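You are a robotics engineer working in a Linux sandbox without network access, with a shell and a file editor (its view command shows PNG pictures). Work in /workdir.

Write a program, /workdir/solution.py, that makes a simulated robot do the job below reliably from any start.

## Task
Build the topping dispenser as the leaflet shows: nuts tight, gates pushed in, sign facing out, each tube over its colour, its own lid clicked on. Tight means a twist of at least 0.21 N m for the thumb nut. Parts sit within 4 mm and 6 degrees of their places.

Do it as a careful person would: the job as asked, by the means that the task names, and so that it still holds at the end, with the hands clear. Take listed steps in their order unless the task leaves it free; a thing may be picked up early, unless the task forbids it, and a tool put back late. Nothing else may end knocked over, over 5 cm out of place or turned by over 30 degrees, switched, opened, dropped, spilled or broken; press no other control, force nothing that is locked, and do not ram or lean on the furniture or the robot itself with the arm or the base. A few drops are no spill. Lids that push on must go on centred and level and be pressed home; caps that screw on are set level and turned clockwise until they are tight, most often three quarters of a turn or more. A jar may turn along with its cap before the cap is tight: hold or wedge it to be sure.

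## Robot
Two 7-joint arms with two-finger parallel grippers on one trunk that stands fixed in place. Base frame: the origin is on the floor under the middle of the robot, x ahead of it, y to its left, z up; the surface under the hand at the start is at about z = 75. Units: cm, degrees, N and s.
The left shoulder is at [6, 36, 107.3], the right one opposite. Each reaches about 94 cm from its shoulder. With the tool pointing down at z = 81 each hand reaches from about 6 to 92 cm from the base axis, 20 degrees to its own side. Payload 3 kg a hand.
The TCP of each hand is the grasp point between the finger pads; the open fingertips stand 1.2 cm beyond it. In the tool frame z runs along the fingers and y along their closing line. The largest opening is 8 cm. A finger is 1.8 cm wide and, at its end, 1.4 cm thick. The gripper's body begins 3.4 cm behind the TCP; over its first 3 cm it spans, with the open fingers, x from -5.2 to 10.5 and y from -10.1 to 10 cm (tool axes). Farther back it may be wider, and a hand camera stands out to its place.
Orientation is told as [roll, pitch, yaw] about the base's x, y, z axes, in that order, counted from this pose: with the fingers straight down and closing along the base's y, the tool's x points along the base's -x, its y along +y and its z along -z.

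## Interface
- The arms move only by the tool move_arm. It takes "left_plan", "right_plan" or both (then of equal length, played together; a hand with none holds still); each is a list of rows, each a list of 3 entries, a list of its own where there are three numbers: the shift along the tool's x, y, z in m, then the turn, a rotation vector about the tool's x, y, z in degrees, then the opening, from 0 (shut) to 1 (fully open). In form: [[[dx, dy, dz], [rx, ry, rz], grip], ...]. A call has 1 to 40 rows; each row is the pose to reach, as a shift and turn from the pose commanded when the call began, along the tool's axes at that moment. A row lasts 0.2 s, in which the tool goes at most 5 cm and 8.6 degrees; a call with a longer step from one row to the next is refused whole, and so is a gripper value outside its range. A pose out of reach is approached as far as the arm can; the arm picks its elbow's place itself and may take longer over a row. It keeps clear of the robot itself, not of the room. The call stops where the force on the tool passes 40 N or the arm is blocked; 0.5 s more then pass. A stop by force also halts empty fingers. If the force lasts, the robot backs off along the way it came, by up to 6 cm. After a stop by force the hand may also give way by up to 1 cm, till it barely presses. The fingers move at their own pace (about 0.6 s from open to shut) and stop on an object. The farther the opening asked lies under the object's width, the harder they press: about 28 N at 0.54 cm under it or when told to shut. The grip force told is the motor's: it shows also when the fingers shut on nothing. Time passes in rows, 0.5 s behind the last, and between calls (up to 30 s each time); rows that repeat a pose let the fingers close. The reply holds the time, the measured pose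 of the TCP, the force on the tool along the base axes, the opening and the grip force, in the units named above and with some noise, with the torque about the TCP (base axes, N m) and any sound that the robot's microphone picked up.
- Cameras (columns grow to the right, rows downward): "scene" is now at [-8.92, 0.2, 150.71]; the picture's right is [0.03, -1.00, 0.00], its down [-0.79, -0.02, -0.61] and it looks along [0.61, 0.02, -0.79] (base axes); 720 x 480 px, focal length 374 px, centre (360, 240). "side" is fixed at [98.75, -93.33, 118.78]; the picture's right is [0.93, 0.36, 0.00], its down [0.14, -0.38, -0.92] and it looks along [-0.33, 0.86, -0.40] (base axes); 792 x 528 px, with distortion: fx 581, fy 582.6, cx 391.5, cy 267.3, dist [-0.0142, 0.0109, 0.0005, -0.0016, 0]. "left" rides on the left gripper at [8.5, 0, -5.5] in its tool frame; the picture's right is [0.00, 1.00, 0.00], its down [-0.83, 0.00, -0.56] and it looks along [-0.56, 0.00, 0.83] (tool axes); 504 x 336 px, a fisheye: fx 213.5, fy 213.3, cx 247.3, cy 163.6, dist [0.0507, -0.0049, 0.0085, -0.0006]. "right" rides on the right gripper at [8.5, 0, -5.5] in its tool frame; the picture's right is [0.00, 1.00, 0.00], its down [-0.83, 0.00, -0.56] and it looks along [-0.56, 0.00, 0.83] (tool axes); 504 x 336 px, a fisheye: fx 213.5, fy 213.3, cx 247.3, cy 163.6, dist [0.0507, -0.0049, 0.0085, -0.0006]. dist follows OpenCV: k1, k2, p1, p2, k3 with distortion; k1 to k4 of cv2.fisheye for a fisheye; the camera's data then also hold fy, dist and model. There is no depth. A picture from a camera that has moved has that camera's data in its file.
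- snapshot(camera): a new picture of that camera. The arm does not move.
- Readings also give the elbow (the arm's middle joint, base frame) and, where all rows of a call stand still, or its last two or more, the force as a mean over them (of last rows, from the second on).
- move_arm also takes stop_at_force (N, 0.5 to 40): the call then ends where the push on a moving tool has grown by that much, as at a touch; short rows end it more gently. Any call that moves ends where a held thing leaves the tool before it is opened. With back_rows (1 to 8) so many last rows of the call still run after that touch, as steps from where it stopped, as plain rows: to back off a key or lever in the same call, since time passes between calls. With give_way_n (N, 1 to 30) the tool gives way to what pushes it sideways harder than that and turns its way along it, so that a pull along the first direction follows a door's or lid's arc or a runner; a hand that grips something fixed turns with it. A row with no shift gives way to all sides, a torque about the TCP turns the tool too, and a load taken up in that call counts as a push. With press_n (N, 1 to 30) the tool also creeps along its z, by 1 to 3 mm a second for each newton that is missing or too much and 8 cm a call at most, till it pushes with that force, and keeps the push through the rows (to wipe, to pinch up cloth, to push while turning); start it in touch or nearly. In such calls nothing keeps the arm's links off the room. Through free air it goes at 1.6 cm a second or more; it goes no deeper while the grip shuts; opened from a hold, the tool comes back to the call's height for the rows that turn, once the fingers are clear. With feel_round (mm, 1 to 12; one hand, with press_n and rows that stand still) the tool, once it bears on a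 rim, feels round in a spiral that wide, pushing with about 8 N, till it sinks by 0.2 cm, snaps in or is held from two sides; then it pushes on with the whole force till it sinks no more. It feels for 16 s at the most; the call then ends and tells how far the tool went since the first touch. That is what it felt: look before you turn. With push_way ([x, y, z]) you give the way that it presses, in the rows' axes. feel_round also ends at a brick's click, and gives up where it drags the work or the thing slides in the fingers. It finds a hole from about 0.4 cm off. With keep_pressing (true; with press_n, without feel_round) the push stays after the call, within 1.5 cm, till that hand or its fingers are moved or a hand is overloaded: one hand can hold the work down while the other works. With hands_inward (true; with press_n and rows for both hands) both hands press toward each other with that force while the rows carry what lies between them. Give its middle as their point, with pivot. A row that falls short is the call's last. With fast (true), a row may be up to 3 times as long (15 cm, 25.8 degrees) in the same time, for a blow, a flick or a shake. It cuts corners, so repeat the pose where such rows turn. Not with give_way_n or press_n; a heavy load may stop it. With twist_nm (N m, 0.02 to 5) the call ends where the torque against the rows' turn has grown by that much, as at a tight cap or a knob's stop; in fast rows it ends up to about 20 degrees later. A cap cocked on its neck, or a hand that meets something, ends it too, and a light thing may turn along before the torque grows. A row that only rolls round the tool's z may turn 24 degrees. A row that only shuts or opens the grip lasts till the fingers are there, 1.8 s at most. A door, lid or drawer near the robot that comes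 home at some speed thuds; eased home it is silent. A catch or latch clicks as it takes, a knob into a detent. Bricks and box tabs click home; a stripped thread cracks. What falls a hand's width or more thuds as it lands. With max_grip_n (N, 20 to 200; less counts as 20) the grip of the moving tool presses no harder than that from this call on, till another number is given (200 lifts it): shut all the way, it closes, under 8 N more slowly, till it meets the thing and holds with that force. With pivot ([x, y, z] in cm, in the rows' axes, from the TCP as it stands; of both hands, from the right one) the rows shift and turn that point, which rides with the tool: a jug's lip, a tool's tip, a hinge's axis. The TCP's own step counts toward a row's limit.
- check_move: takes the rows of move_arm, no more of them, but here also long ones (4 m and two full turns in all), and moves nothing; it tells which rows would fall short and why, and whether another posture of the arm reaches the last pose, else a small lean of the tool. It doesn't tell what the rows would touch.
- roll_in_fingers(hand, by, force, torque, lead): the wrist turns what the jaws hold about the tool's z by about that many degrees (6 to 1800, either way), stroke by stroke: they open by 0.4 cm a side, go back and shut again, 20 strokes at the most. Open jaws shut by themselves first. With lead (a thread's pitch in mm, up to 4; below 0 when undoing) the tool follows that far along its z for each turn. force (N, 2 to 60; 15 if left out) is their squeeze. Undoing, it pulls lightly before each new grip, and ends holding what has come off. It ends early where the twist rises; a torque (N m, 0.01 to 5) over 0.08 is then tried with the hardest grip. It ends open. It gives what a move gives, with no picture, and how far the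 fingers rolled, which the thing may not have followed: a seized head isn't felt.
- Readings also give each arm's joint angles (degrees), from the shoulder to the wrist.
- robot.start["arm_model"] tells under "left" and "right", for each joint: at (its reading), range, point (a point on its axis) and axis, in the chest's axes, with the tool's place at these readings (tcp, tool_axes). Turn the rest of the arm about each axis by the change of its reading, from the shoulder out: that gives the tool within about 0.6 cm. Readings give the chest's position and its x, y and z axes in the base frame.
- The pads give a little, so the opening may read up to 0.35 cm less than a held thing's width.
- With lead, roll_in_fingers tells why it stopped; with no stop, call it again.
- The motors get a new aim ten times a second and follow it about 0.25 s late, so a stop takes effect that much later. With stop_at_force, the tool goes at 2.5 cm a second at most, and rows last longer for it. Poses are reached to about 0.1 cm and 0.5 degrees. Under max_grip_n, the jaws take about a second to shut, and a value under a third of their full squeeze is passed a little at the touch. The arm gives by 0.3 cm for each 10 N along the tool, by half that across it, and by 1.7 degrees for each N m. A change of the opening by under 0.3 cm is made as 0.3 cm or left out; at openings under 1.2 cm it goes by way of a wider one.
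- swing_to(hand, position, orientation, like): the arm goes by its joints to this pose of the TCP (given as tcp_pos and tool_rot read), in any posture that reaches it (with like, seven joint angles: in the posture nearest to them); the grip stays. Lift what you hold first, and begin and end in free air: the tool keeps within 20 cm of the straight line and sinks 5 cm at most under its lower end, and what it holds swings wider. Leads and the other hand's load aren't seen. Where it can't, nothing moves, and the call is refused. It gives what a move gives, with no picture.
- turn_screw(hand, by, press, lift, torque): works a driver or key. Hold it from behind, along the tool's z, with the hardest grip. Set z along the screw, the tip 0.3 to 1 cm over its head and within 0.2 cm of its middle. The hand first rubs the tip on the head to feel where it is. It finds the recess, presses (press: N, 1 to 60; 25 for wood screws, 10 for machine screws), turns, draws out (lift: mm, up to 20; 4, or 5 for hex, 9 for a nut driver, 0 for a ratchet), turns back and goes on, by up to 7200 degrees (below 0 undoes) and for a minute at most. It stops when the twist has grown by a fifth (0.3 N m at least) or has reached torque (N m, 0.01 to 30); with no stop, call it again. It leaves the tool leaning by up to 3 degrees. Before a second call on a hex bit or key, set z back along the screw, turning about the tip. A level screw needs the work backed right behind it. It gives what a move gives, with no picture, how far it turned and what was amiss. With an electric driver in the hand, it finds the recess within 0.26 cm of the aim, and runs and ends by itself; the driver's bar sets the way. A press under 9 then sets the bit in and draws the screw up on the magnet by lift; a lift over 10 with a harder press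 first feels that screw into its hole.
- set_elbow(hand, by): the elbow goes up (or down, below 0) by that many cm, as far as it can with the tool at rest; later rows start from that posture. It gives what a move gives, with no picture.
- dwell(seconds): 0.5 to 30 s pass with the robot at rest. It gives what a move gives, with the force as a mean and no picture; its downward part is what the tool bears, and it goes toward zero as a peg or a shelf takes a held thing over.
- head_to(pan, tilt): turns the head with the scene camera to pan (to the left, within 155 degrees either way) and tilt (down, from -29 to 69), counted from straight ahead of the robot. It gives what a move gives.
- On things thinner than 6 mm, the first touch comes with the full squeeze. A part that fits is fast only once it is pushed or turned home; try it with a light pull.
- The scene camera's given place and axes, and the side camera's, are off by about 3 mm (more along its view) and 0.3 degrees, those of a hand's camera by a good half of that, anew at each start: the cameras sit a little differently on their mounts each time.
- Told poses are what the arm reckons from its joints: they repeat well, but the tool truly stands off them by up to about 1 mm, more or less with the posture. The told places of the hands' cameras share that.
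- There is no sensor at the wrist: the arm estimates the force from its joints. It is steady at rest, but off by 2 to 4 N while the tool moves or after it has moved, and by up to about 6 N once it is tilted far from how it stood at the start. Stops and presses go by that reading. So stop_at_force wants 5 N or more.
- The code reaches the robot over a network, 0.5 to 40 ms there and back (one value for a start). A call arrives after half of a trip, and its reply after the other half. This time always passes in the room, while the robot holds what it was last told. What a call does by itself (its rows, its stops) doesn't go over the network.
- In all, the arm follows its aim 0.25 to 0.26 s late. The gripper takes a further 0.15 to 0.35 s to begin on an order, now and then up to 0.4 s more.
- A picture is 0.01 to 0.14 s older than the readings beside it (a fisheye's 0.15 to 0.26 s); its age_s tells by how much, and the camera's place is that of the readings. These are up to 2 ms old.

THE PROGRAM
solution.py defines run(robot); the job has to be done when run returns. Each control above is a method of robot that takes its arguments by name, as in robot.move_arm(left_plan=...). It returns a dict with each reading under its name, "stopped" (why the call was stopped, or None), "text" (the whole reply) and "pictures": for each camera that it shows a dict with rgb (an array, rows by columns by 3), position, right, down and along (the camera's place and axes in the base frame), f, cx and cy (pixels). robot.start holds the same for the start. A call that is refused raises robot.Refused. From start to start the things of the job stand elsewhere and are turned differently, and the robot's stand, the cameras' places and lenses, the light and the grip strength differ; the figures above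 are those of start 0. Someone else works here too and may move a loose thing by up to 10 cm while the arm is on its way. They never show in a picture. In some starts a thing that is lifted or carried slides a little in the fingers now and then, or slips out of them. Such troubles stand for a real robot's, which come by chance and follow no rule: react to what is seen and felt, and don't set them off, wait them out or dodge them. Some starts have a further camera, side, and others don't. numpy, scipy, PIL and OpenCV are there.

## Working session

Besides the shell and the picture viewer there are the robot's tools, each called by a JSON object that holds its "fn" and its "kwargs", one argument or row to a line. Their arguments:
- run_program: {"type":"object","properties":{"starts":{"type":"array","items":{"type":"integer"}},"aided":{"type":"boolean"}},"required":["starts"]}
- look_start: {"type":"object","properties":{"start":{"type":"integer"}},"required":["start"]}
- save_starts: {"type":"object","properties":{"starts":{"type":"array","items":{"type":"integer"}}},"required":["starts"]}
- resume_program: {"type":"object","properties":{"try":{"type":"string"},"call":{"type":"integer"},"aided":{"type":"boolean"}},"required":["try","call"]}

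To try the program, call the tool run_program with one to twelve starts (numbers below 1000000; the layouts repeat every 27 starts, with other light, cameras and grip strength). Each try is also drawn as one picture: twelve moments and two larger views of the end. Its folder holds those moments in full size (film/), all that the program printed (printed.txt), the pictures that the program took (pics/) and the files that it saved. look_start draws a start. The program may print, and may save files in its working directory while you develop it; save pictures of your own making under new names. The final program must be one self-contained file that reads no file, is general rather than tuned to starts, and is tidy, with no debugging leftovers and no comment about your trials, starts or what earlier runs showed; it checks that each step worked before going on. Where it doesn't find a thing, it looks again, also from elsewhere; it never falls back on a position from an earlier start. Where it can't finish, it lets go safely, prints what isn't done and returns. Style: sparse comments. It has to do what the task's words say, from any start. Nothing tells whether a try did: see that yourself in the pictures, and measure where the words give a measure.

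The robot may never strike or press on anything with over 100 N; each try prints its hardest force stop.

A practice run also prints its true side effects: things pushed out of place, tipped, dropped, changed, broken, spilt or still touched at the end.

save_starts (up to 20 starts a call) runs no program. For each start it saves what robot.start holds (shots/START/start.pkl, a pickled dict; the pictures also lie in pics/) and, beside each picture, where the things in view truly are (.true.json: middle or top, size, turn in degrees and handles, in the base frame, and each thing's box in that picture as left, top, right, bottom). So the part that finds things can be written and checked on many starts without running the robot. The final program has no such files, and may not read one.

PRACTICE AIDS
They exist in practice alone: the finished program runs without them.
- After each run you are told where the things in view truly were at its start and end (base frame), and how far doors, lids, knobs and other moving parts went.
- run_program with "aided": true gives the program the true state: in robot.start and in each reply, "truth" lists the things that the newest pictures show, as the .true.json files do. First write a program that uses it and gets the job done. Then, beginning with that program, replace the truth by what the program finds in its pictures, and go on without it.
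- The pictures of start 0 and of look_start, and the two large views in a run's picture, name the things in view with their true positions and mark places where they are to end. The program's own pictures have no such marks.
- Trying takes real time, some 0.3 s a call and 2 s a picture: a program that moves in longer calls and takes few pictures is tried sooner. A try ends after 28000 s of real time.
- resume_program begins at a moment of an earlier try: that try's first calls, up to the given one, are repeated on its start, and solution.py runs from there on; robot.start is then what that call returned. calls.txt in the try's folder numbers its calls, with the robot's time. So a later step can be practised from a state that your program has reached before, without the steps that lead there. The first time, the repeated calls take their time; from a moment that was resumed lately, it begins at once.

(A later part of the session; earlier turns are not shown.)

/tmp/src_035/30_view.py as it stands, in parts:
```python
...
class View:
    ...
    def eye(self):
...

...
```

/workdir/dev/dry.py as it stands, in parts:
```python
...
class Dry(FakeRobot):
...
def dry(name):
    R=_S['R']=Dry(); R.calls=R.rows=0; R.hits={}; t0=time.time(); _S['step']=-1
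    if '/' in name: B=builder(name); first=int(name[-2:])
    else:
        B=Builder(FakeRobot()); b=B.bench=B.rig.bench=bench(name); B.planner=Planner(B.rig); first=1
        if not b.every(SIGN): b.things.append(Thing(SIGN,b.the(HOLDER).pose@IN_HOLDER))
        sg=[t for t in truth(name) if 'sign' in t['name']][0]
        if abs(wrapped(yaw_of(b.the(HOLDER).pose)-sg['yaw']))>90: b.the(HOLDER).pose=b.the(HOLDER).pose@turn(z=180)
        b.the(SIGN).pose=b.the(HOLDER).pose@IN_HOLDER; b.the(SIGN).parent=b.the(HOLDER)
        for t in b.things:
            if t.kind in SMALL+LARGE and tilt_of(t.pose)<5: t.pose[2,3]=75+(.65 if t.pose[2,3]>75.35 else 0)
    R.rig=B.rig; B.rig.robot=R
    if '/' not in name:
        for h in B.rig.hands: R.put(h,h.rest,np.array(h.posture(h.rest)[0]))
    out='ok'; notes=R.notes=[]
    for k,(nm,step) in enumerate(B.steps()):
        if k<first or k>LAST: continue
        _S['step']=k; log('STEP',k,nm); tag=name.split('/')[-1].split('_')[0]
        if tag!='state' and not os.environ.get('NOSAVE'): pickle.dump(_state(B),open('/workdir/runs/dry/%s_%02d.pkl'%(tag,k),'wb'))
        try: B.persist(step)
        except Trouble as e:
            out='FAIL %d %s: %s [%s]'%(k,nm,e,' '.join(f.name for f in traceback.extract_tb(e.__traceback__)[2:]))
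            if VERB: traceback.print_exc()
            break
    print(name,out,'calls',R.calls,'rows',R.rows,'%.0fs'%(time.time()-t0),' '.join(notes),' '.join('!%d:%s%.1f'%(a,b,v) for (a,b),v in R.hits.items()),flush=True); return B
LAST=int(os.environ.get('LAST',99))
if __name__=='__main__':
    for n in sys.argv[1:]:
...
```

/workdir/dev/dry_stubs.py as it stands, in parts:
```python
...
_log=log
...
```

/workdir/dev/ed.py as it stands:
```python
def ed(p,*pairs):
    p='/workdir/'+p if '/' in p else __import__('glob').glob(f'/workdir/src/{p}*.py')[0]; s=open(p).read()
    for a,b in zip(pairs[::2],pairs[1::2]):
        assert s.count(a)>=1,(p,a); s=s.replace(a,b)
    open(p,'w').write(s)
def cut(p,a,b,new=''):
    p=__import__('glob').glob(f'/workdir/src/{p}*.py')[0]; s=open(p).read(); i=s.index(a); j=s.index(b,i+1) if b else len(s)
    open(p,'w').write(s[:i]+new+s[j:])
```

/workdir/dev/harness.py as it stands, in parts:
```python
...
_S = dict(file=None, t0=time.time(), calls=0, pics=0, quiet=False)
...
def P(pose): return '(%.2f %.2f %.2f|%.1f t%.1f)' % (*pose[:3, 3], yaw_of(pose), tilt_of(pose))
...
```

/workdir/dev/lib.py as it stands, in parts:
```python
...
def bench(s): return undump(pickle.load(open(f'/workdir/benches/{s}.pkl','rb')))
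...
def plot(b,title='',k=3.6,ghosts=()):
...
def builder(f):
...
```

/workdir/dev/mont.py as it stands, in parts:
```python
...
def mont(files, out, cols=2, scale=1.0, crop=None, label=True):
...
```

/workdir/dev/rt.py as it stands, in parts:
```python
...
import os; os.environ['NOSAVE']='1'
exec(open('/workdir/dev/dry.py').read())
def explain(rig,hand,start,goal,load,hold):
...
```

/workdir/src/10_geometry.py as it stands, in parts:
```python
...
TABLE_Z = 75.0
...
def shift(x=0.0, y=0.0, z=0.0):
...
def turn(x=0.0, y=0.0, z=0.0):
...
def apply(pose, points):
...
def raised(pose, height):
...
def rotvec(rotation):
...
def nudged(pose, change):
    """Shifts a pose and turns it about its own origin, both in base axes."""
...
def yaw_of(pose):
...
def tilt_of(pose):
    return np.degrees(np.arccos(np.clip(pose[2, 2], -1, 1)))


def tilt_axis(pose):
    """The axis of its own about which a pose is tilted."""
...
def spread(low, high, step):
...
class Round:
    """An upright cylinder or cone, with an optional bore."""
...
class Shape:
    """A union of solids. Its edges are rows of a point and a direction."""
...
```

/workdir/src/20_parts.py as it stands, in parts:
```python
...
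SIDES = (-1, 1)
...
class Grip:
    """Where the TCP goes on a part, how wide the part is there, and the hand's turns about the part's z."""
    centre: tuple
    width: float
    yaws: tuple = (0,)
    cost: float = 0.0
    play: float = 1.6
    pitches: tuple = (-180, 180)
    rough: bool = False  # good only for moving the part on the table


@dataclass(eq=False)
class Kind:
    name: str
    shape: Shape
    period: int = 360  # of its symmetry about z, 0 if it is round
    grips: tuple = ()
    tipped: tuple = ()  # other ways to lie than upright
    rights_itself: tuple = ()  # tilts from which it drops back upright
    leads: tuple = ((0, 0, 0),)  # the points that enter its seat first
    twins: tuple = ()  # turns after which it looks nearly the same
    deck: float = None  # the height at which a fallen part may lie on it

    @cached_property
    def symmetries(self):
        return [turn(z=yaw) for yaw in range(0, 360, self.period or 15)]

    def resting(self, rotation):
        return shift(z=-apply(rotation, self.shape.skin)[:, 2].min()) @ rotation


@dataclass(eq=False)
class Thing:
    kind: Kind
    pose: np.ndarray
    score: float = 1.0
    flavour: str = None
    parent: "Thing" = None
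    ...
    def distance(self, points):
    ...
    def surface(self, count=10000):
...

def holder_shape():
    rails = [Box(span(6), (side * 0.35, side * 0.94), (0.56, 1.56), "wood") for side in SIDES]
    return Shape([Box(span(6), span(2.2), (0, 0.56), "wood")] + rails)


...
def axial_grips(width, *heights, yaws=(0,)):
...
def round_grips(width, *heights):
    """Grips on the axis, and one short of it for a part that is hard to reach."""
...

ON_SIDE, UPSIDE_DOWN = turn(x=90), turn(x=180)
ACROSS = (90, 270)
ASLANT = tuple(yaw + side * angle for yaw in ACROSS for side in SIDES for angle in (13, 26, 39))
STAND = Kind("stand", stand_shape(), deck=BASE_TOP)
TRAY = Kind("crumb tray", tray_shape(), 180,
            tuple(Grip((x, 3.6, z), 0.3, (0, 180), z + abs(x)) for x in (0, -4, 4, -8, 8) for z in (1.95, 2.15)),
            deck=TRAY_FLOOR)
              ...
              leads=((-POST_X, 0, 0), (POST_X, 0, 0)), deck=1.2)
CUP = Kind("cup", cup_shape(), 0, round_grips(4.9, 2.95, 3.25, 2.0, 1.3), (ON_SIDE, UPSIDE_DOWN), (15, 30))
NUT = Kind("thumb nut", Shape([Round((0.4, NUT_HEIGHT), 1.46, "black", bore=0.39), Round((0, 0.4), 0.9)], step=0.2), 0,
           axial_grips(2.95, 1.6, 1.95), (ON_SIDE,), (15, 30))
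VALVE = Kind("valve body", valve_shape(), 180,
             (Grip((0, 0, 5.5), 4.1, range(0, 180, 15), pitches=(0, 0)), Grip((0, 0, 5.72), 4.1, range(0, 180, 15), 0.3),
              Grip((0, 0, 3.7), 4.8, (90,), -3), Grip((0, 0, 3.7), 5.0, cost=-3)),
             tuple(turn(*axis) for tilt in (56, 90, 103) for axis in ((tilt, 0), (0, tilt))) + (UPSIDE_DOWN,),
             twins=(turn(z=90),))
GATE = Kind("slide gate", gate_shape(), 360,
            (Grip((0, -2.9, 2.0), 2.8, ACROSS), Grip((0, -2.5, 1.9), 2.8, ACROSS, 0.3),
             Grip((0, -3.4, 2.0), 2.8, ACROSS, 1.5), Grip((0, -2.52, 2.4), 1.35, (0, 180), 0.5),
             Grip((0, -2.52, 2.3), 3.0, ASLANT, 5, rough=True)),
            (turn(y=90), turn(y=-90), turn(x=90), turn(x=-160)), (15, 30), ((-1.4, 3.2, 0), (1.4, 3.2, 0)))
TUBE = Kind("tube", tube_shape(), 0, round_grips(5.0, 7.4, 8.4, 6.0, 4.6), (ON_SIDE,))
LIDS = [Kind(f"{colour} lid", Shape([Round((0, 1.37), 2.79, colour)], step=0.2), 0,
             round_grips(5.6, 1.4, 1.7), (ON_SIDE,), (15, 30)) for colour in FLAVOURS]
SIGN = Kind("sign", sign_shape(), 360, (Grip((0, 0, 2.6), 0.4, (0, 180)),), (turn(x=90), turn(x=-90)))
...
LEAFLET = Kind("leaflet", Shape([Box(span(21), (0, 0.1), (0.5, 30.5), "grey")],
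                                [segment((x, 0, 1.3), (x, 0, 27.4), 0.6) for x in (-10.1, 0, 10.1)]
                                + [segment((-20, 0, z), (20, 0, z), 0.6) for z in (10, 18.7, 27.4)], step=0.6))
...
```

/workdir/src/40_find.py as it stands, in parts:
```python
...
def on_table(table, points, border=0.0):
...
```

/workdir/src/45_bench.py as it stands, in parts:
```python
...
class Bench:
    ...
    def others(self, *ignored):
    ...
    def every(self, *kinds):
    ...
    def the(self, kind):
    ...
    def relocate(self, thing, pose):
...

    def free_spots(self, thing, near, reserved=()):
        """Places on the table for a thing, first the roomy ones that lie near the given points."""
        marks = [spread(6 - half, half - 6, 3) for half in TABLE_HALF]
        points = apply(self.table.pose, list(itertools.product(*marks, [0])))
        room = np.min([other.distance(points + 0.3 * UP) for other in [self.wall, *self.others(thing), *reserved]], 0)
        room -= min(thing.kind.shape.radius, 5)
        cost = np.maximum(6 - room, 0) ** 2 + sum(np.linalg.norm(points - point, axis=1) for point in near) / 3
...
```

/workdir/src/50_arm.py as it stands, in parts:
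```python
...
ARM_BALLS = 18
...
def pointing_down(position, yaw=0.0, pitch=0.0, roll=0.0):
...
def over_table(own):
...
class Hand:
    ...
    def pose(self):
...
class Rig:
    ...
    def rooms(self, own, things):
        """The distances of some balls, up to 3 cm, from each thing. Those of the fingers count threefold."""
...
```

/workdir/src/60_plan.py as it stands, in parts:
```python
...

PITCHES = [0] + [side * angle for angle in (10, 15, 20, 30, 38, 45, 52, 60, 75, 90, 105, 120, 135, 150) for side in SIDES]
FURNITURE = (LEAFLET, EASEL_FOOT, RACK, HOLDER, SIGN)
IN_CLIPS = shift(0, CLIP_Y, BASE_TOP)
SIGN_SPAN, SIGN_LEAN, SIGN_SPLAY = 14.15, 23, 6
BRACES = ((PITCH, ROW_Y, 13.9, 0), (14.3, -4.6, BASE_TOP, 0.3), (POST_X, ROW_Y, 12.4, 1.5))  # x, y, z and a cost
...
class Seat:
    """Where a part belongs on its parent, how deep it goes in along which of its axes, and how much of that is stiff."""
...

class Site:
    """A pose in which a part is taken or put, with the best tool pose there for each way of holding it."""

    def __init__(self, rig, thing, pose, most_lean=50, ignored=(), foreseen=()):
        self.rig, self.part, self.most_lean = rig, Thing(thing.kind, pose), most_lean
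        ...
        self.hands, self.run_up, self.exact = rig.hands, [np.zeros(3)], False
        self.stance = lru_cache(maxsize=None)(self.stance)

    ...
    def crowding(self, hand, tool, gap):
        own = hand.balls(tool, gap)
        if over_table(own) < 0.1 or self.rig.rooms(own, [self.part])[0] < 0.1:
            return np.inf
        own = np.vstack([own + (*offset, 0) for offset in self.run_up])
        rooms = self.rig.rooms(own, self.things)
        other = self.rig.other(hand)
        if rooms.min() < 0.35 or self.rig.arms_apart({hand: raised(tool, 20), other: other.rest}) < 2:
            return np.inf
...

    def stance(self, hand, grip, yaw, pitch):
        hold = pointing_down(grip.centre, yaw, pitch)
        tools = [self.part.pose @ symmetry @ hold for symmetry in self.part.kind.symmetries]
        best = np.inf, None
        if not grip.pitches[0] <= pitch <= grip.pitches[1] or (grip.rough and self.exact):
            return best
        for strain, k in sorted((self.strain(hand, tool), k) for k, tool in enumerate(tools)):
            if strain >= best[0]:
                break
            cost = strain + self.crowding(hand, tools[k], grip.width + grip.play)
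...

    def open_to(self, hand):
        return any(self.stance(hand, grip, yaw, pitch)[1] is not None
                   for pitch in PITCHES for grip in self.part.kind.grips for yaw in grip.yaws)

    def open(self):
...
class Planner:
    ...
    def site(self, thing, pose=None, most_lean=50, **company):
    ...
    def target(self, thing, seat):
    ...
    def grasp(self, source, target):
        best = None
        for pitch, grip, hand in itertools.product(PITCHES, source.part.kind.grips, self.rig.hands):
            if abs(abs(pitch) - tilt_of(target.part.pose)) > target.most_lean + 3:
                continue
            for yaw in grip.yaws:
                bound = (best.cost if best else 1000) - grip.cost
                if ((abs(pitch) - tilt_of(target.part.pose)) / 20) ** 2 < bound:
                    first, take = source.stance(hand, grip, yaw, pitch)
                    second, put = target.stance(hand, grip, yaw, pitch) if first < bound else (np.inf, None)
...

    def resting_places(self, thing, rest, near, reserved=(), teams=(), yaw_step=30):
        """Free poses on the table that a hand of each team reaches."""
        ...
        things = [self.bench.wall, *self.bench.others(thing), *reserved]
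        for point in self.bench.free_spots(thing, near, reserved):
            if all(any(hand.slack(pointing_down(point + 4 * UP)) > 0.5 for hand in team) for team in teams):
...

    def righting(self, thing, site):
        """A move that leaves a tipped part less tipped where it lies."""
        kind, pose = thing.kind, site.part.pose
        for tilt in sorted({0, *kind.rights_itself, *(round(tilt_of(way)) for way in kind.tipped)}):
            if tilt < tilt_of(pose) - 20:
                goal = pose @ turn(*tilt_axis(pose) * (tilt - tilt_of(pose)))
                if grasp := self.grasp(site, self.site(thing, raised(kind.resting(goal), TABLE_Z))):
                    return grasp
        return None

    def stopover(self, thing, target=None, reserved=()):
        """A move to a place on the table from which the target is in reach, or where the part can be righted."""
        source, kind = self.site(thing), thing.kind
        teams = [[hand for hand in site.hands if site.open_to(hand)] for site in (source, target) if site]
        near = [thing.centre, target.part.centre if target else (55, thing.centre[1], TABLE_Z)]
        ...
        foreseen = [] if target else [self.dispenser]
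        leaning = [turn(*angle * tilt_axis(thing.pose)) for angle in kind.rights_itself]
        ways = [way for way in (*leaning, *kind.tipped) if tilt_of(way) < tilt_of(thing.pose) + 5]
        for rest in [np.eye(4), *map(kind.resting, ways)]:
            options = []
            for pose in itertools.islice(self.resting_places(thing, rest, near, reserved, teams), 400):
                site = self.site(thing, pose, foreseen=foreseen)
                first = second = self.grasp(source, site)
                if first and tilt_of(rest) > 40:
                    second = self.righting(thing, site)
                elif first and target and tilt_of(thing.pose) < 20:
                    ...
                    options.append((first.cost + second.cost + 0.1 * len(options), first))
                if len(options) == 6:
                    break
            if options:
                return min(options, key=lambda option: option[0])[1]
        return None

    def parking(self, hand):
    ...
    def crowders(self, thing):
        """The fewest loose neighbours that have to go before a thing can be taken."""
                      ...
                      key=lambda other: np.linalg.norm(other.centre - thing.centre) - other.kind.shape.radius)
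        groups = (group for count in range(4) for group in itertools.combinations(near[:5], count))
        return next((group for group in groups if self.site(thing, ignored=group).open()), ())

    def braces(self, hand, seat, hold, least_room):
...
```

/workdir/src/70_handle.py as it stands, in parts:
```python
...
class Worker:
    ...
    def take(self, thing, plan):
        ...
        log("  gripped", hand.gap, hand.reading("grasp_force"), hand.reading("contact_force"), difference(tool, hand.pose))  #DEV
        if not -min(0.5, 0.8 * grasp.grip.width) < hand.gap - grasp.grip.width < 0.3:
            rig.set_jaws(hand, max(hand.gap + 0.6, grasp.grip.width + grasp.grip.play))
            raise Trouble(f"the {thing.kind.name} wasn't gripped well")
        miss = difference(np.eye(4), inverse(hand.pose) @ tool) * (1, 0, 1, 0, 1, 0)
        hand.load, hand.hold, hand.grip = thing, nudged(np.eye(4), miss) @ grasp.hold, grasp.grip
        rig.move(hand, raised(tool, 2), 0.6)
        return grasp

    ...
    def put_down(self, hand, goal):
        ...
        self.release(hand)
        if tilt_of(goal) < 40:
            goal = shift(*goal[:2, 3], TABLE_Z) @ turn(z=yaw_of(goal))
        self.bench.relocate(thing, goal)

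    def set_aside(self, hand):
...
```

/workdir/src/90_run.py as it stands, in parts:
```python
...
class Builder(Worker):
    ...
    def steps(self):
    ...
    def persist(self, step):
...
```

```bash
cd /workdir && cat > /tmp/e.py <<'EOF'
exec(open('/workdir/dev/ed.py').read())
ed('60','14.15, 23, 6','14.15, 26.5, 6')
ed('20','''ON_SIDE, UPSIDE_DOWN =''','''def turning_grips(width, *heights):
    """Slanted grips just short of the axis, with which a flat round part can be stood on its rim."""
    return tuple(Grip((0.3 * side, 0, z), width, (0,), 1, 1.6, tuple(sorted((38 * side, 150 * side))), True)
                 for z in heights for side in SIDES)


ON_SIDE, UPSIDE_DOWN =''',
'axial_grips(2.95, 1.6, 1.95), (ON_SIDE,)','axial_grips(2.95, 1.6, 1.95) + turning_grips(2.95, 1.7, 0.1), (ON_SIDE, UPSIDE_DOWN)',
'''Shape([Round((0, 1.37), 2.79, colour)], step=0.2), 0,
             round_grips(5.6, 1.4, 1.7), (ON_SIDE,), (15, 30))''','''lid_shape(colour), 0, round_grips(5.6, 1.4, 1.7) + turning_grips(5.6, -0.3),
             (ON_SIDE, UPSIDE_DOWN), (15, 30))''',
'def holder_shape():','''def lid_shape(colour):
    return Shape([Round((0, 0.7), 2.79, colour, bore=2.5), Round((0.7, 1.37), 2.79, colour)], step=0.2)


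def holder_shape():''')
EOF
python /tmp/e.py; cat > dev/drytip.py <<'EOF'
"""drytip.py STATE N [kind]: tipped parts at random places; can they be fitted?"""
import sys; args=sys.argv[1:]; sys.argv=sys.argv[:1]+[a for a in args if a=='-v']; args=[a for a in args if a!='-v']
exec(open('/workdir/dev/dry.py').read().split("if __name__")[0])
STEP={CUP:3,NUT:7,VALVE:9,GATE:12,TUBE:15,LIDS[0]:18}
for kind,k in STEP.items():
    if args[2:] and not any(a in kind.name for a in args[2:]): continue
    for w,way in enumerate(kind.tipped):
        res=[]; t0=time.time()
        for n in range(int(args[1])):
            rng=np.random.default_rng(n+100*w+1000*k); B=builder('dry/%s_%02d'%(args[0],k)); b=B.bench
            R=_S['R']=Dry(); R.calls=R.rows=0; R.hits={}; R.notes=[]; R.rig=B.rig; B.rig.robot=R; _S['step']=k
            own=[t for t in b.every(kind) if not t.parent and t.flavour in(None,'brown')]; t=own[0]
            for o in own[1:]: o.flavour='none'
            while True:
                t.pose=shift(rng.uniform(42,82),rng.uniform(-40,40),75)@turn(z=rng.uniform(0,360))@kind.resting(way)
                if on_table(b.table,t.surface(),2) and min(o.distance(t.surface(200)).min() for o in b.others(t))>.3: break
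            try: B.persist(list(B.steps())[k][1]); res.append(str(sum('relay' in x for x in R.notes))+'!'*sum('<' in x for x in R.notes))
            except Trouble as e: res.append('F%d%s[%s;st%.0f,lf%.0f]'%(n,P(t.pose).replace(' 75.00',''),str(e)[9:22],b.the(STAND).distance(t.centre),b.the(LEAFLET).distance(t.centre)))
        print(kind.name,rotvec(way).round(),' '.join(res),'%.0fs'%(time.time()-t0),flush=True)
EOF
(timeout 570 python dev/drytip.py 2 5 nut cup tube > /tmp/a.txt 2>&1 & timeout 570 python dev/drytip.py 2 5 lid gate > /tmp/b.txt 2>&1; wait); cat /tmp/a.txt /tmp/b.txt
```

```text
cup [90.  0.  0.] 1 1 F2(70.81 18.65 77.45|153.8 t90.0)[no way to tak;st5,lf23] 2 1 61s
slide gate [ 0. 90.  0.] F0(52.63 15.64 76.39|-154.1 t90.0)[no way to tak;st7,lf3] F1(56.34 6.69 76.39|170.4 t90.0)[no way to tak;st3,lf7] F2(73.59 -16.71 76.39|1.4 t90.0)[no way to tak;st4,lf28] F3(47.84 -10.68 76.39|-134.6 t90.0)[no way to tak;st12,lf4] F4(55.86 -7.81 76.39|-160.5 t90.0)[no way to tak;st4,lf7] 255s
```

```bash
cd /workdir && cat > /tmp/e.py <<'EOF'
exec(open('/workdir/dev/ed.py').read())
ed('20','''    rough: bool = False  # good only for moving the part on the table
''','''    rough: bool = False  # good only for moving the part on the table
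    slant: tuple = (0, 0, 0)  # of the grip's axes against the part's
''',
'ASLANT = tuple(yaw + side * angle for yaw in ACROSS for side in SIDES for angle in (13, 26, 39))\n','',
''' 0.5),
             Grip((0, -2.52, 2.3), 3.0, ASLANT, 5, rough=True)),''',' 0.5)),',
'ON_SIDE, UPSIDE_DOWN =','''def makeshift_grips(thing):
    """Level grips from all sides on a part as it lies. It may turn as the fingers shut."""
    skin, rotation, grips = thing.surface(), thing.pose[:3, :3], []
    grid = np.stack(np.meshgrid(*map(spread, skin.min(0), skin.max(0), [0.12] * 3)), -1).reshape(-1, 3)
    body = grid[thing.distance(grid) < 0.05] - thing.pose[:3, 3]
    low, high = body[:, 2].min(), body[:, 2].max()
    for tips, yaw in itertools.product((high - 0.9, (low + high) / 2 - 0.45), range(0, 180, 15)):
        upper = body[body[:, 2] > tips] @ turn(z=yaw)[:3, :3]
        middle = upper[:, 0].mean()
        x, y, z = upper[np.abs(upper[:, 0] - middle) < 0.9].T
        width, core = np.ptp(y), y[(np.abs(x - middle) < 0.3) & (z > tips + 0.3)]
        if width < 7 and len(core) and np.ptp(y[z > tips + 0.3]) > width - 0.15:
            centre = apply(turn(z=yaw), (middle, y.min() + width / 2, tips + 1.25))
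            grips.append(Grip(tuple(centre), width, (yaw, yaw + 180), 3 * (width - np.ptp(core)), min(1.6, 8 - width),
                              (-38, 38), True, tuple(rotvec(rotation.T))))
    return grips


ON_SIDE, UPSIDE_DOWN =''')
ed('60',
'def __init__(self, rig, thing, pose, most_lean=50, ignored=(), foreseen=()):','def __init__(self, rig, thing, pose, most_lean=50, ignored=(), foreseen=(), makeshift=False):',
'''        self.stance = lru_cache''','''        self.grips = makeshift_grips(self.part) if makeshift else thing.kind.grips
        self.stance = lru_cache''',
'''        hold = pointing_down(grip.centre, yaw, pitch)
        tools = [self.part.pose @ symmetry @ hold for symmetry in self.part.kind.symmetries]
        best = np.inf, None
        if not grip.pitches[0] <= pitch <= grip.pitches[1] or (grip.rough and self.exact):
            return best
''','''        best = np.inf, None
        if not grip.pitches[0] <= pitch <= grip.pitches[1] or (grip.rough and self.exact):
            return best
        hold = turn(*grip.slant) @ pointing_down(grip.centre, yaw, pitch)
        tools = [self.part.pose @ symmetry @ hold for symmetry in self.part.kind.symmetries]
''',
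'for grip in self.part.kind.grips for yaw','for grip in self.grips for yaw',
'''        for pitch, grip, hand in itertools.product(PITCHES, source.part.kind.grips, self.rig.hands):
            if abs(abs(pitch) - tilt_of(target.part.pose)) > target.most_lean + 3:
                continue
            for yaw in grip.yaws:
                bound = (best.cost if best else 1000) - grip.cost
                if ((abs(pitch) - tilt_of(target.part.pose)) / 20) ** 2 < bound:
''','''        for pitch, grip, hand in itertools.product(PITCHES, source.grips, self.rig.hands):
            least_lean = 0 if any(grip.slant) else abs(abs(pitch) - tilt_of(target.part.pose))
            for yaw in grip.yaws:
                bound = (best.cost if best else 1000) - grip.cost
                if least_lean <= target.most_lean + 3 and (least_lean / 20) ** 2 < bound:
''',
'''    def stopover(self, thing, target=None, reserved=()):
''','''    def stopover(self, thing, target=None, reserved=(), makeshift=False):
''',
'''        source, kind = self.site(thing), thing.kind
        teams''','''        source, kind = self.site(thing, makeshift=makeshift), thing.kind
        teams''',
'''                return min(options, key=lambda option: option[0])[1]
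        return None
''','''                return min(options, key=lambda option: option[0])[1]
        return None if makeshift else self.stopover(thing, target, reserved, True)
''',
'''        groups = (group for count in range(4) for group in itertools.combinations(near[:5], count))
        return next((group for group in groups if self.site(thing, ignored=group).open()), ())
''','''        groups = [group for count in range(4) for group in itertools.combinations(near[:5], count)]
        return next((group for makeshift in (False, True) if self.site(thing, ignored=near, makeshift=makeshift).open()
                     for group in groups if self.site(thing, ignored=group, makeshift=makeshift).open()), ())
''')
ed('70','''        if not -min(0.5, 0.8 * grasp.grip.width) < hand.gap - grasp.grip.width < 0.3:
''','''        width = grasp.grip.width
        if not (0.3 if grasp.grip.rough else max(width - 0.5, 0.2 * width)) < hand.gap < width + 0.3:
''',
'''        hand.load, hand.hold, hand.grip = thing, nudged(np.eye(4), miss) @ grasp.hold, grasp.grip
''','''        hand.load, hand.hold = thing, nudged(np.eye(4), miss) @ grasp.hold
        hand.grip = replace(grasp.grip, width=min(width, hand.gap + 0.3))
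''')
EOF
python /tmp/e.py; sed -i 's/^STEP=/ATTEMPTS=2\nSTEP=/' dev/drytip.py; (timeout 570 python dev/drytip.py 2 5 nut cup tube > /tmp/a.txt 2>&1 & timeout 570 python dev/drytip.py 2 5 lid gate > /tmp/b.txt 2>&1; wait); cat /tmp/a.txt /tmp/b.txt
```

```text
cup [90.  0.  0.] 1 1 3 2 1 66s
slide gate [ 0. 90.  0.] F0(52.63 15.64 76.39|-154.1 t90.0)[no way to tak;st7,lf3] F1(56.34 6.69 76.39|170.4 t90.0)[no way to tak;st3,lf7] 1 F3(47.84 -10.68 76.39|-134.6 t90.0)[no way to tak;st12,lf4] F4(55.86 -7.81 76.39|-160.5 t90.0)[no way to tak;st4,lf7] 182s
slide gate [ -0. -90.  -0.] 1 1 1 F3(79.45 -38.68 76.39|-120.2 t90.0)[no way to tak;st24,lf44] 1 235s
slide gate [90.  0.  0.] 1 1 1 1 1 104s
```

```bash
cd /workdir && cat > /tmp/t.py <<'EOF'
exec(open('dev/lib.py').read())
import cProfile,pstats,signal
B=builder('dry/2_03'); b=B.bench; pl=B.planner; t=b.every(CUP)[0]
t.pose=shift(70,-30,75)@CUP.resting(UPSIDE_DOWN); print(min(o.distance(t.surface(200)).min() for o in b.others(t)))
cv2.imwrite('/tmp/m.png',np.hstack([plot(b),plot(builder('dry/2_12').bench)]))
seat=Seat(B.fitted[TRAY,0],shift(-7.6,0,.4),.5)
def f():
    g=pl.stopover(t,pl.target(t,seat)); print(g and (g.grip,P(g.goal),g.cost))
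def h(*a): raise KeyboardInterrupt
signal.signal(signal.SIGALRM,h); signal.alarm(60)
p=cProfile.Profile()
try: p.runcall(f)
except KeyboardInterrupt: pass
pstats.Stats(p).sort_stats('cumtime').print_stats(16)
EOF
python /tmp/t.py | cut -c1-150 | grep -v '^$'
```

```text
-0.08825048123269363
         59084545 function calls (59084282 primitive calls) in 59.998 seconds
   Ordered by: cumulative time
   List reduced from 232 to 16 due to restriction <16>
   ncalls  tottime  percall  cumtime  percall filename:lineno(function)
        1    0.000    0.000   60.001   60.001 /tmp/t.py:7(f)
      2/1    0.003    0.001   60.001   60.001 /workdir/src/60_plan.py:208(stopover)
   171570    8.094    0.000   57.352    0.000 /workdir/src/60_plan.py:82(stance)
      352    1.416    0.004   57.293    0.163 /workdir/src/60_plan.py:172(grasp)
   209988    0.798    0.000   31.071    0.000 {built-in method builtins.sorted}
  4244982    1.278    0.000   30.272    0.000 /workdir/src/60_plan.py:88(<genexpr>)
  4075183    1.346    0.000   28.994    0.000 /workdir/src/60_plan.py:57(strain)
  4084159    1.100    0.000   23.247    0.000 /workdir/src/50_arm.py:22(lean_of)
  4084298    7.994    0.000   22.149    0.000 /workdir/src/10_geometry.py:88(tilt_of)
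     4702    0.144    0.000   11.326    0.002 /workdir/src/60_plan.py:69(crowding)
  4213062    2.624    0.000    9.242    0.000 {method 'clip' of 'numpy.generic' objects}
    10060    3.003    0.000    8.533    0.001 /workdir/src/50_arm.py:251(rooms)
   690448    1.437    0.000    5.691    0.000 /workdir/src/10_geometry.py:31(turn)
```

View /tmp/m.png

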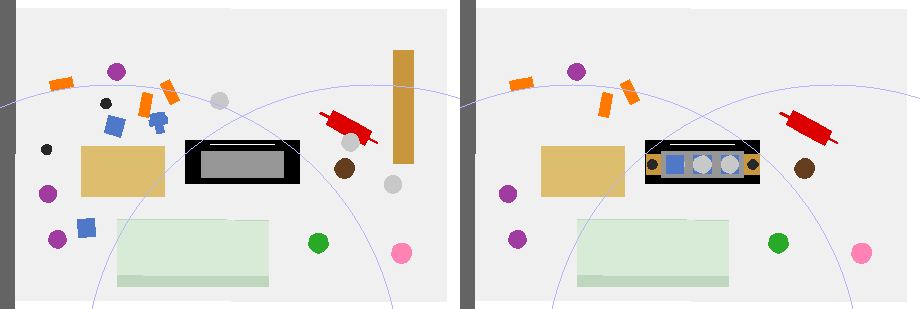

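```bash
cd /workdir && cat > /tmp/e.py <<'EOF'
exec(open('/workdir/dev/ed.py').read())
ed('10','np.degrees(np.arccos(np.clip(pose[2, 2], -1, 1)))','np.degrees(np.arccos(max(-1, min(pose[2, 2], 1))))')
ed('60','''        hold = turn(*grip.slant) @ pointing_down(grip.centre, yaw, pitch)
        tools = [self.part.pose @ symmetry @ hold for symmetry in self.part.kind.symmetries]
''','''        tools = self.turns @ tool_on_part(grip, yaw, pitch)
        tools = tools[tools[:, 2, 2] < -np.cos(np.radians(self.most_lean + 3))]
''',
'''        self.stance = lru_cache''','''        self.turns = pose @ np.array(thing.kind.symmetries[:1 if makeshift else None])
        self.stance = lru_cache''',
'class Site:','''@lru_cache(maxsize=8192)
def tool_on_part(grip, yaw, pitch):
    return turn(*grip.slant) @ pointing_down(grip.centre, yaw, pitch)


class Site:''',
'''        if over_table(own) < 0.1 or self.rig.rooms(own, [self.part])[0] < 0.1:
            return np.inf
''','''        if over_table(own) < 0.1 or self.rig.rooms(own, [self.part])[0] < 0.1:
            return np.inf
        if self.rig.rooms(np.vstack([own[::9], own[-ARM_BALLS:]]), self.things).min() < 0.35:
            return np.inf
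''')
EOF
python /tmp/e.py; sed -i 's/shift(70,-30,75)/shift(62,-20,75)/' /tmp/t.py; python /tmp/t.py | cut -c1-150 | grep -v '^$' | head -14; sed -i 's/^ATTEMPTS=2/ATTEMPTS=1/' dev/drytip.py; (timeout 500 python dev/drytip.py 2 5 nut cup tube > /tmp/a.txt 2>&1 & timeout 500 python dev/drytip.py 2 5 lid valve > /tmp/b.txt 2>&1; wait); cat /tmp/a.txt /tmp/b.txt
```

```text
1.8097524357839934
         54944621 function calls (54944359 primitive calls) in 59.998 seconds
   Ordered by: cumulative time
   List reduced from 203 to 16 due to restriction <16>
   ncalls  tottime  percall  cumtime  percall filename:lineno(function)
        1    0.000    0.000   60.000   60.000 /tmp/t.py:7(f)
        1    0.009    0.009   59.996   59.996 /workdir/src/60_plan.py:216(stopover)
     3029    1.266    0.000   57.803    0.019 /workdir/src/60_plan.py:180(grasp)
    94104    0.743    0.000   54.602    0.001 /workdir/src/60_plan.py:90(stance)
      343    0.021    0.000   35.113    0.102 /workdir/src/60_plan.py:206(righting)
   234746   17.070    0.000   29.266    0.000 /workdir/src/50_arm.py:89(posture)
    39586    0.270    0.000   28.991    0.001 /workdir/src/60_plan.py:75(crowding)
   350025    0.219    0.000   24.920    0.000 {built-in method builtins.sorted}
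   227244    0.179    0.000   24.701    0.000 /workdir/src/60_plan.py:96(<genexpr>)
cup [90.  0.  0.] 1 1 3 2 1 57s
cup [180.   0.   0.] 2 2 2 F3(51.91 14.75 78.15|4.8 t180.0)[no way to tak;st7,lf4] 2 405s
valve body [56.  0.  0.] 1 1 1 1 1 24s
valve body [ 0. 56.  0.] 1 0 0 2 0 25s
valve body [90.  0.  0.] 1 1 1 1 1 32s
valve body [ 0. 90.  0.] 1 1 1 1 2 41s
valve body [103.   0.   0.] 1 3 1 1 2 32s
valve body [  0. 103.   0.] 1 1 1 1 1 30s
valve body [180.   0.   0.] F0(54.79 -18.36 80.50|-40.8 t180.0)[no way to tak;st5,lf13] F1(76.46 -15.54 80.50|-17.8 t180.0)[no way to tak;st6,lf30] 2 2 2 189s
slide gate [ 0. 90.  0.] F0(52.63 15.64 76.39|-154.1 t90.0)[no way to tak;st7,lf3] F1(56.34 6.69 76.39|170.4 t90.0)[no way to tak;st3,lf7] 1 F3(47.84 -10.68 76.39|-134.6 t90.0)[no way to tak;st12,lf4] F4(55.86 -7.81 76.39|-160.5 t90.0)[no way to tak;st4,lf7] 72s
```

```bash
cd /workdir && cat > /tmp/e.py <<'EOF'
exec(open('/workdir/dev/ed.py').read())
ed('45','def free_spots(self, thing, near, reserved=()):','def free_spots(self, thing, near, reserved, step):','spread(6 - half, half - 6, 3)','spread(6 - half, half - 6, step)')
ed('60','free_spots(thing, near, reserved):','free_spots(thing, near, reserved, 3 if tilt_of(rest) < 1 else 6):',
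'''        ways = [way for way in (*leaning, *kind.tipped) if tilt_of(way) < tilt_of(thing.pose) + 5]
        for rest in [np.eye(4), *map(kind.resting, ways)]:
            options = []
            for pose in itertools.islice(self.resting_places(thing, rest, near, reserved, teams), 400):
''','''        ways = [way for way in (np.eye(4), *leaning, *kind.tipped)
                if -20 < tilt_of(thing.pose) - tilt_of(way) < (40 if makeshift else 105)]
        for rest in map(kind.resting, ways):
            options = []
            for count, pose in zip(range(500), self.resting_places(thing, rest, near, reserved, teams)):
''',
'if len(options) == 6:','if len(options) >= max(6 - count // 15, 1):')
EOF
python /tmp/e.py; (timeout 560 python dev/drytip.py 13 4 nut tube > /tmp/a.txt 2>&1 & timeout 560 python dev/drytip.py 2 4 "n lid" nut > /tmp/b.txt 2>&1; wait); cat /tmp/a.txt /tmp/b.txt
```

```text
thumb nut [90.  0.  0.] 3 2 1 2 55s
thumb nut [90.  0.  0.] F0(52.30 5.62 76.43|-109.2 t90.0)[no way to tak;st7,lf3] 2 2 3 68s
thumb nut [180.   0.   0.] F0(53.15 -4.57 76.77|142.4 t180.0)[no way to tak;st5,lf5] F1(52.33 18.18 76.77|149.4 t180.0)[no way to tak;st7,lf4] F2(52.51 -11.74 76.77|82.0 t180.0)[no way to tak;st6,lf6] F3(72.53 -14.77 76.77|-104.6 t180.0)[no way to tak;st2,lf26] 451s
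brown lid [90.  0.  0.] 2 1 1 1 32s
```

```bash
cd /workdir && cat > /tmp/t.py <<'EOF'
exec(open('dev/lib.py').read())
B=builder('dry/2_07'); b=B.bench; pl=B.planner; rig=B.rig
for kind in(NUT,LIDS[0],CUP):
  t=b.every(kind)[0]; b.things=[t]+b.every(LEAFLET,STAND,NUT,CUP,LIDS[0])
  for way in(UPSIDE_DOWN,ON_SIDE,np.eye(4)):
    ok=set()
    for yaw in range(0,360,90):
      S=pl.site(t,shift(55,-35,75)@turn(z=yaw)@kind.resting(way)); S.things=[b.wall]
      ok|={(g.centre[0],g.centre[2],p) for g in kind.grips for p in PITCHES if S.stance(rig.hands[1],g,0,p)[1] is not None}
    print(kind.name,tilt_of(way),{c:sorted(p for *d,p in ok if tuple(d)==c and abs(p)>30) for c in sorted({o[:2] for o in ok})})
EOF
python /tmp/t.py | cut -c1-450
```

```text
thumb nut 180.0 {(-0.3, 0.1): [-150, -135], (0.3, 0.1): [150]}
thumb nut 90.0 {(-0.3, 0.1): [-120, -105, -90, -75, -60, -52, -45], (-0.3, 1.7): [-120, -105, -90, -75, -60, -52, -45], (0, 1.6): [-90, 90], (0, 1.95): [-90, 90], (0.3, 0.1): [60, 75, 90, 105, 120, 135], (0.3, 1.7): [60, 75, 90, 105, 120, 135]}
thumb nut 0.0 {(0, 1.6): [38, 45], (0, 1.95): [38, 45, 52], (0.3, 1.7): [38, 45]}
brown lid 180.0 {(-0.3, -0.3): [-150, -135], (0.3, -0.3): [150]}
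brown lid 90.0 {(-0.3, -0.3): [-120, -105, -90, -75, -60, -52, -45, -38], (0, 1.4): [-120, -105, -90, -75, -60, -52, -45, -38, 60, 75, 90, 105, 120, 135], (0, 1.7): [-120, -105, -90, -75, -60, -52, -45, -38, 60, 75, 90, 105, 120, 135], (0.3, -0.3): [60, 75, 90, 105, 120, 135], (1.8666666666666665, 1.7): [45, 52, 60]}
brown lid 0.0 {(0, 1.4): [], (0, 1.7): [38, 45], (1.8666666666666665, 1.7): [38, 45]}
cup 180.0 {(0, 1.3): [-150, -135, 150]}
cup 90.0 {(0, 1.3): [-120, -105, -90, -75, -60, -52, -45, -38, 60, 75, 90, 105, 120, 135], (0, 2.0): [-105, -90, -75, -60, -52, -45, -38, 60, 75, 90, 105], (0, 2.95): [-90, -75, -60, -52, -45, -38, 60, 75, 90], (0, 3.25): [-90, -75, -60, -52, -45, -38, 60, 75, 90], (1.6333333333333335, 3.25): [52, 60]}
cup 0.0 {(0, 2.0): [38, 45, 52], (0, 2.95): [38, 45, 52], (0, 3.25): [-38, 38, 45, 52], (1.6333333333333335, 3.25): [38, 45, 52]}
```

```bash
cd /workdir && cat > /tmp/e.py <<'EOF'
exec(open('/workdir/dev/ed.py').read())
ed('20','# tilts from which it drops back upright','# tilts from which it drops to a less tipped way to lie',
'''.min()) @ rotation
''','''.min()) @ rotation

    def tilted(self, pose, tilt):
        """A pose on the table like the given one, but with another tilt."""
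        return raised(self.resting(pose @ turn(*tilt_axis(pose) * (tilt - tilt_of(pose)))), TABLE_Z)

    def settled(self, pose):
        return self.tilted(pose, max(tilt for tilt in (0, *map(tilt_of, self.tipped)) if tilt < tilt_of(pose) + 5))
''',
'1.3), (ON_SIDE, UPSIDE_DOWN), (15, 30))','1.3), (ON_SIDE, UPSIDE_DOWN), (15, 30, 105))',
'0.1), (ON_SIDE, UPSIDE_DOWN), (15, 30))','0.1), (ON_SIDE, UPSIDE_DOWN), (15, 30, 105))')
ed('60','''            if tilt < tilt_of(pose) - 20:
                goal = pose @ turn(*tilt_axis(pose) * (tilt - tilt_of(pose)))
                if grasp := self.grasp(site, self.site(thing, raised(kind.resting(goal), TABLE_Z))):
                    return grasp
''','''            if tilt < tilt_of(pose) - 20 and (grasp := self.grasp(site, self.site(thing, kind.tilted(pose, tilt)))):
                return grasp
''',
'''    def righting(self, thing, site):''','''    def righting(self, thing, pose):''',
'kind, pose = thing.kind, site.part.pose\n','kind, site = thing.kind, self.site(thing, pose)\n',
'self.righting(thing, site)','self.righting(thing, kind.settled(pose))',
'most_lean=50','most_lean=60')
ed('70','''        if tilt_of(goal) < 40:
            goal = shift(*goal[:2, 3], TABLE_Z) @ turn(z=yaw_of(goal))
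        self.bench.relocate(thing, goal)
''','''        self.bench.relocate(thing, thing.kind.settled(goal))
''')
EOF
python /tmp/e.py; (timeout 400 python dev/drytip.py 13 4 nut tube cup > /tmp/a.txt 2>&1 & timeout 400 python dev/drytip.py 13 4 "n lid" gate > /tmp/b.txt 2>&1; wait); cat /tmp/a.txt /tmp/b.txt
```

```text
cup [90.  0.  0.] 1 1 2 1 32s
cup [180.   0.   0.] 2 2 3 3 51s
thumb nut [90.  0.  0.] 3 2 1 2 64s
thumb nut [180.   0.   0.] 3 2 2 F3(48.60 14.82 76.77|-88.7 t180.0)[no way to tak;st3,lf6] 69s
tube [90.  0.  0.] F0(51.67 -5.32 77.45|-126.9 t90.0)[no way to tak;st7,lf6] 1 2 2 15s
slide gate [ 0. 90.  0.] F0(67.35 23.01 76.39|-64.3 t90.0)[no way to tak;st5,lf26] F1(72.79 18.85 76.39|128.6 t90.0)[no way to tak;st9,lf30] 1 2 53s
slide gate [ -0. -90.  -0.] 1 2 1 2 37s
slide gate [90.  0.  0.] F0(77.61 20.86 78.18|59.9 t90.0)[no way to tak;st15,lf37] F1(71.48 16.73 78.18|-163.2 t90.0)[no way to tak;st8,lf29] F2(69.02 -3.94 78.18|139.0 t90.0)[no way to tak;st3,lf27] F3(78.77 -26.76 78.18|-0.8 t90.0)[no way to tak;st20,lf40] 153s
slide gate [-160.   -0.   -0.] F0(75.58 -8.71 76.74|27.9 t160.0)[no way to tak;st7,lf32] F1(51.90 1.58 76.74|-165.3 t160.0)[no way to tak;st2,lf9] F2(78.89 16.82 76.74|-130.2 t160.0)[no way to tak;st15,lf37] F3(76.95 -3.25 76.74|-155.5 t160.0)[no way to tak;st10,lf34] 55s
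brown lid [90.  0.  0.] 1 1 1 2 35s
brown lid [180.   0.   0.] 2 2 2 2 63s
```

```bash
cd /workdir && cat > /tmp/t.py <<'EOF'
exec(open('dev/lib.py').read())
B=builder('dry/13_12'); b=B.bench; pl=B.planner; rig=B.rig; t=b.every(GATE)[0]; ims=[]
for x,y,yaw,way in((67.35,23,-64,0),(77.6,20.9,60,2),(78.8,-26.8,0,2),(78.9,16.8,-130,3)):
    t.pose=shift(x,y,75)@turn(z=yaw)@GATE.resting(GATE.tipped[way]); ims.append(plot(b))
    print(way,pl.site(t).open(),pl.site(t,makeshift=True).open(),len(makeshift_grips(t)),[o.kind.name for o in pl.crowders(t)])
    ps=list(itertools.islice(pl.resting_places(t,GATE.resting(GATE.tipped[way]),[t.centre]),500))[::7]
    print('  rightable',sum(bool(pl.righting(t,p)) for p in ps),len(ps))
mont(ims[:2],'/tmp/m.png',2)
EOF
python /tmp/t.py
```

```text
0 False True 24 []
  rightable 0 72
2 False True 24 []
  rightable 0 72
2 False True 24 []
  rightable 0 72
3 False True 9 []
  rightable 0 72
```

View /tmp/m.png

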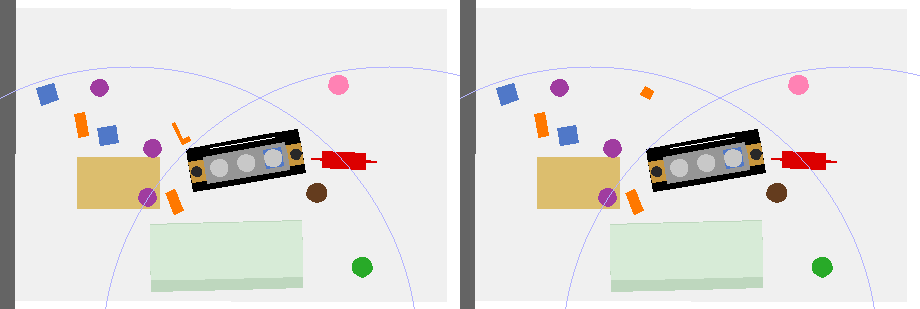

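```bash
cd /workdir && cat > /tmp/t.py <<'EOF'
exec(open('dev/lib.py').read())
B=builder('dry/2_07'); b=B.bench; pl=B.planner; rig=B.rig
for kind in(GATE,):
  t=b.every(kind)[0]
  for way in(*kind.tipped,np.eye(4)):
    ok=set()
    for yaw in range(0,360,90):
      S=pl.site(t,shift(55,-35,75)@turn(z=yaw)@kind.resting(way)); S.things=[b.wall]
      ok|={(g.centre[1],g.centre[2],y,p) for g in kind.grips for y in g.yaws for p in PITCHES if S.stance(rig.hands[1],g,y,p)[1] is not None}
    print(kind.name,rotvec(way),{c:sorted(p for *d,p in ok if tuple(d)==c and abs(p)>20) for c in sorted({o[:3] for o in ok})})
EOF
python /tmp/t.py | cut -c1-450
```

```text
slide gate [ 0. 90.  0.] {(-2.52, 2.4, 0): [-90], (-2.52, 2.4, 180): [90]}
slide gate [ -0. -90.  -0.] {(-2.52, 2.4, 0): [90], (-2.52, 2.4, 180): [-90]}
slide gate [90.  0.  0.] {}
slide gate [-160.   -0.   -0.] {}
slide gate [0. 0. 0.] {(-3.4, 2.0, 90): [-30, 30, 38, 45], (-3.4, 2.0, 270): [-30, 30, 38, 45, 52], (-2.9, 2.0, 90): [-30, 30, 38, 45], (-2.9, 2.0, 270): [-30, 30, 38, 45, 52], (-2.52, 2.4, 0): [-30, 30, 38, 45, 52], (-2.52, 2.4, 180): [-30, 30, 38, 45, 52], (-2.5, 1.9, 90): [-30, 30, 38, 45, 52], (-2.5, 1.9, 270): [-30, 30, 38, 45, 52]}
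```

```bash
cd /workdir && cat > /tmp/e.py <<'EOF'
exec(open('/workdir/dev/ed.py').read())
ed('20','1.35, (0, 180), 0.5)),','''1.35, (0, 180), 0.5),
             *[Grip((0, -1.4, z), 2.8, ACROSS, 2, rough=True) for z in (1.7, 0.2)]),''',
'turn(x=-160)), (15, 30),','turn(x=-160)), (15, 30, 70),',
'''    def settled(self''','''    def droops(self, pose):
        """The tilts at which a part taken in this pose may be let go to right itself further."""
        return [tilt for tilt in self.rights_itself if tilt < tilt_of(pose) - 50]

    def settled(self''')
ed('60','120, 135, 150','120, 130, 150','*kind.rights_itself,','*kind.droops(pose),','for angle in kind.rights_itself]','for angle in kind.droops(thing.pose)]')
EOF
python /tmp/e.py; (timeout 400 python dev/drytip.py 13 4 valve > /tmp/a.txt 2>&1 & timeout 400 python dev/drytip.py 13 4 gate > /tmp/b.txt 2>&1; wait); cat /tmp/a.txt /tmp/b.txt
```

```text
valve body [56.  0.  0.] 1 1 1 1 14s
valve body [ 0. 56.  0.] 1 1 0 0 8s
valve body [90.  0.  0.] 1 1 1 1 14s
valve body [ 0. 90.  0.] 1 1 1 1 26s
valve body [103.   0.   0.] 1 1 2 2 30s
valve body [  0. 103.   0.] 1 1 1 1 19s
slide gate [ 0. 90.  0.] F0(67.35 23.01 76.39|-64.3 t90.0)[no way to tak;st5,lf26] F1(72.79 18.85 76.39|128.6 t90.0)[no way to tak;st9,lf30] 1 2 50s
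slide gate [ -0. -90.  -0.] 1 2 1 2 37s
slide gate [90.  0.  0.] 3 3 2 1 74s
slide gate [-160.   -0.   -0.] F0(73.01 -33.76 76.74|0.0 t160.0)[no way to tak;st23,lf37] F1(51.90 1.58 76.74|-165.3 t160.0)[no way to tak;st2,lf9] F2(78.89 16.82 76.74|-130.2 t160.0)[no way to tak;st15,lf37] F3(73.01 -33.76 76.74|0.0 t160.0)[no way to tak;st23,lf37] 44s
```

```bash
cd /workdir && cat > /tmp/e.py <<'EOF'
exec(open('/workdir/dev/ed.py').read())
ed('20','''             *[Grip((0, -1.4, z)''','''             *[Grip((0.5 * side, -2.52, 2.4), 1.35, (0, 180), 2, rough=True) for side in SIDES],
             *[Grip((0, -1.4, z)''')
ed('60','if first and tilt_of(rest) > 40:','if first and tilt_of(kind.settled(pose)) > 40:')
EOF
python /tmp/e.py; cat > /tmp/t.py <<'EOF'
exec(open('dev/lib.py').read())
B=builder('dry/2_07'); b=B.bench; pl=B.planner; rig=B.rig
for kind in(VALVE,):
  t=b.every(kind)[0]
  for way in kind.tipped[4:]:
    ok=set()
    for yaw in range(0,360,90):
      S=pl.site(t,shift(55,-35,75)@turn(z=yaw)@kind.resting(way)); S.things=[b.wall]
      ok|={(g.centre[1],g.centre[2],y,p) for g in kind.grips for y in g.yaws if y in(0,90) for p in PITCHES if S.stance(rig.hands[1],g,y,p)[1] is not None}
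    print(kind.name,rotvec(way),{c:sorted(p for *d,p in ok if tuple(d)==c and abs(p)>20) for c in sorted({o[:3] for o in ok})})
EOF
python /tmp/t.py | cut -c1-500; timeout 400 python dev/drytip.py 13 4 gate
```

```text
valve body [103.   0.   0.] {(0, 3.7, 90): [-120, -105, -90, -75, -60, -52, 75, 90, 105, 120], (0, 5.72, 90): [-90, -75, -60, -52, 75, 90]}
valve body [  0. 103.   0.] {(0, 3.7, 0): [-120, -105, -90, -75, -60, -52, 75, 90, 105, 120], (0, 5.72, 0): [-105, -90, -75, -60, -52, 75, 90, 105]}
valve body [180.   0.   0.] {}
slide gate [ 0. 90.  0.] F0(67.35 23.01 76.39|-64.3 t90.0)[no way to tak;st5,lf26] 2 1 2 56s
slide gate [ -0. -90.  -0.] 1 1 1 1 33s
slide gate [90.  0.  0.] 3 3 2 1 73s
slide gate [-160.   -0.   -0.] F0(73.01 -33.76 76.74|0.0 t160.0)[no way to tak;st23,lf37] F1(51.90 1.58 76.74|-165.3 t160.0)[no way to tak;st2,lf9] F2(78.89 16.82 76.74|-130.2 t160.0)[no way to tak;st15,lf37] 1 37s
```

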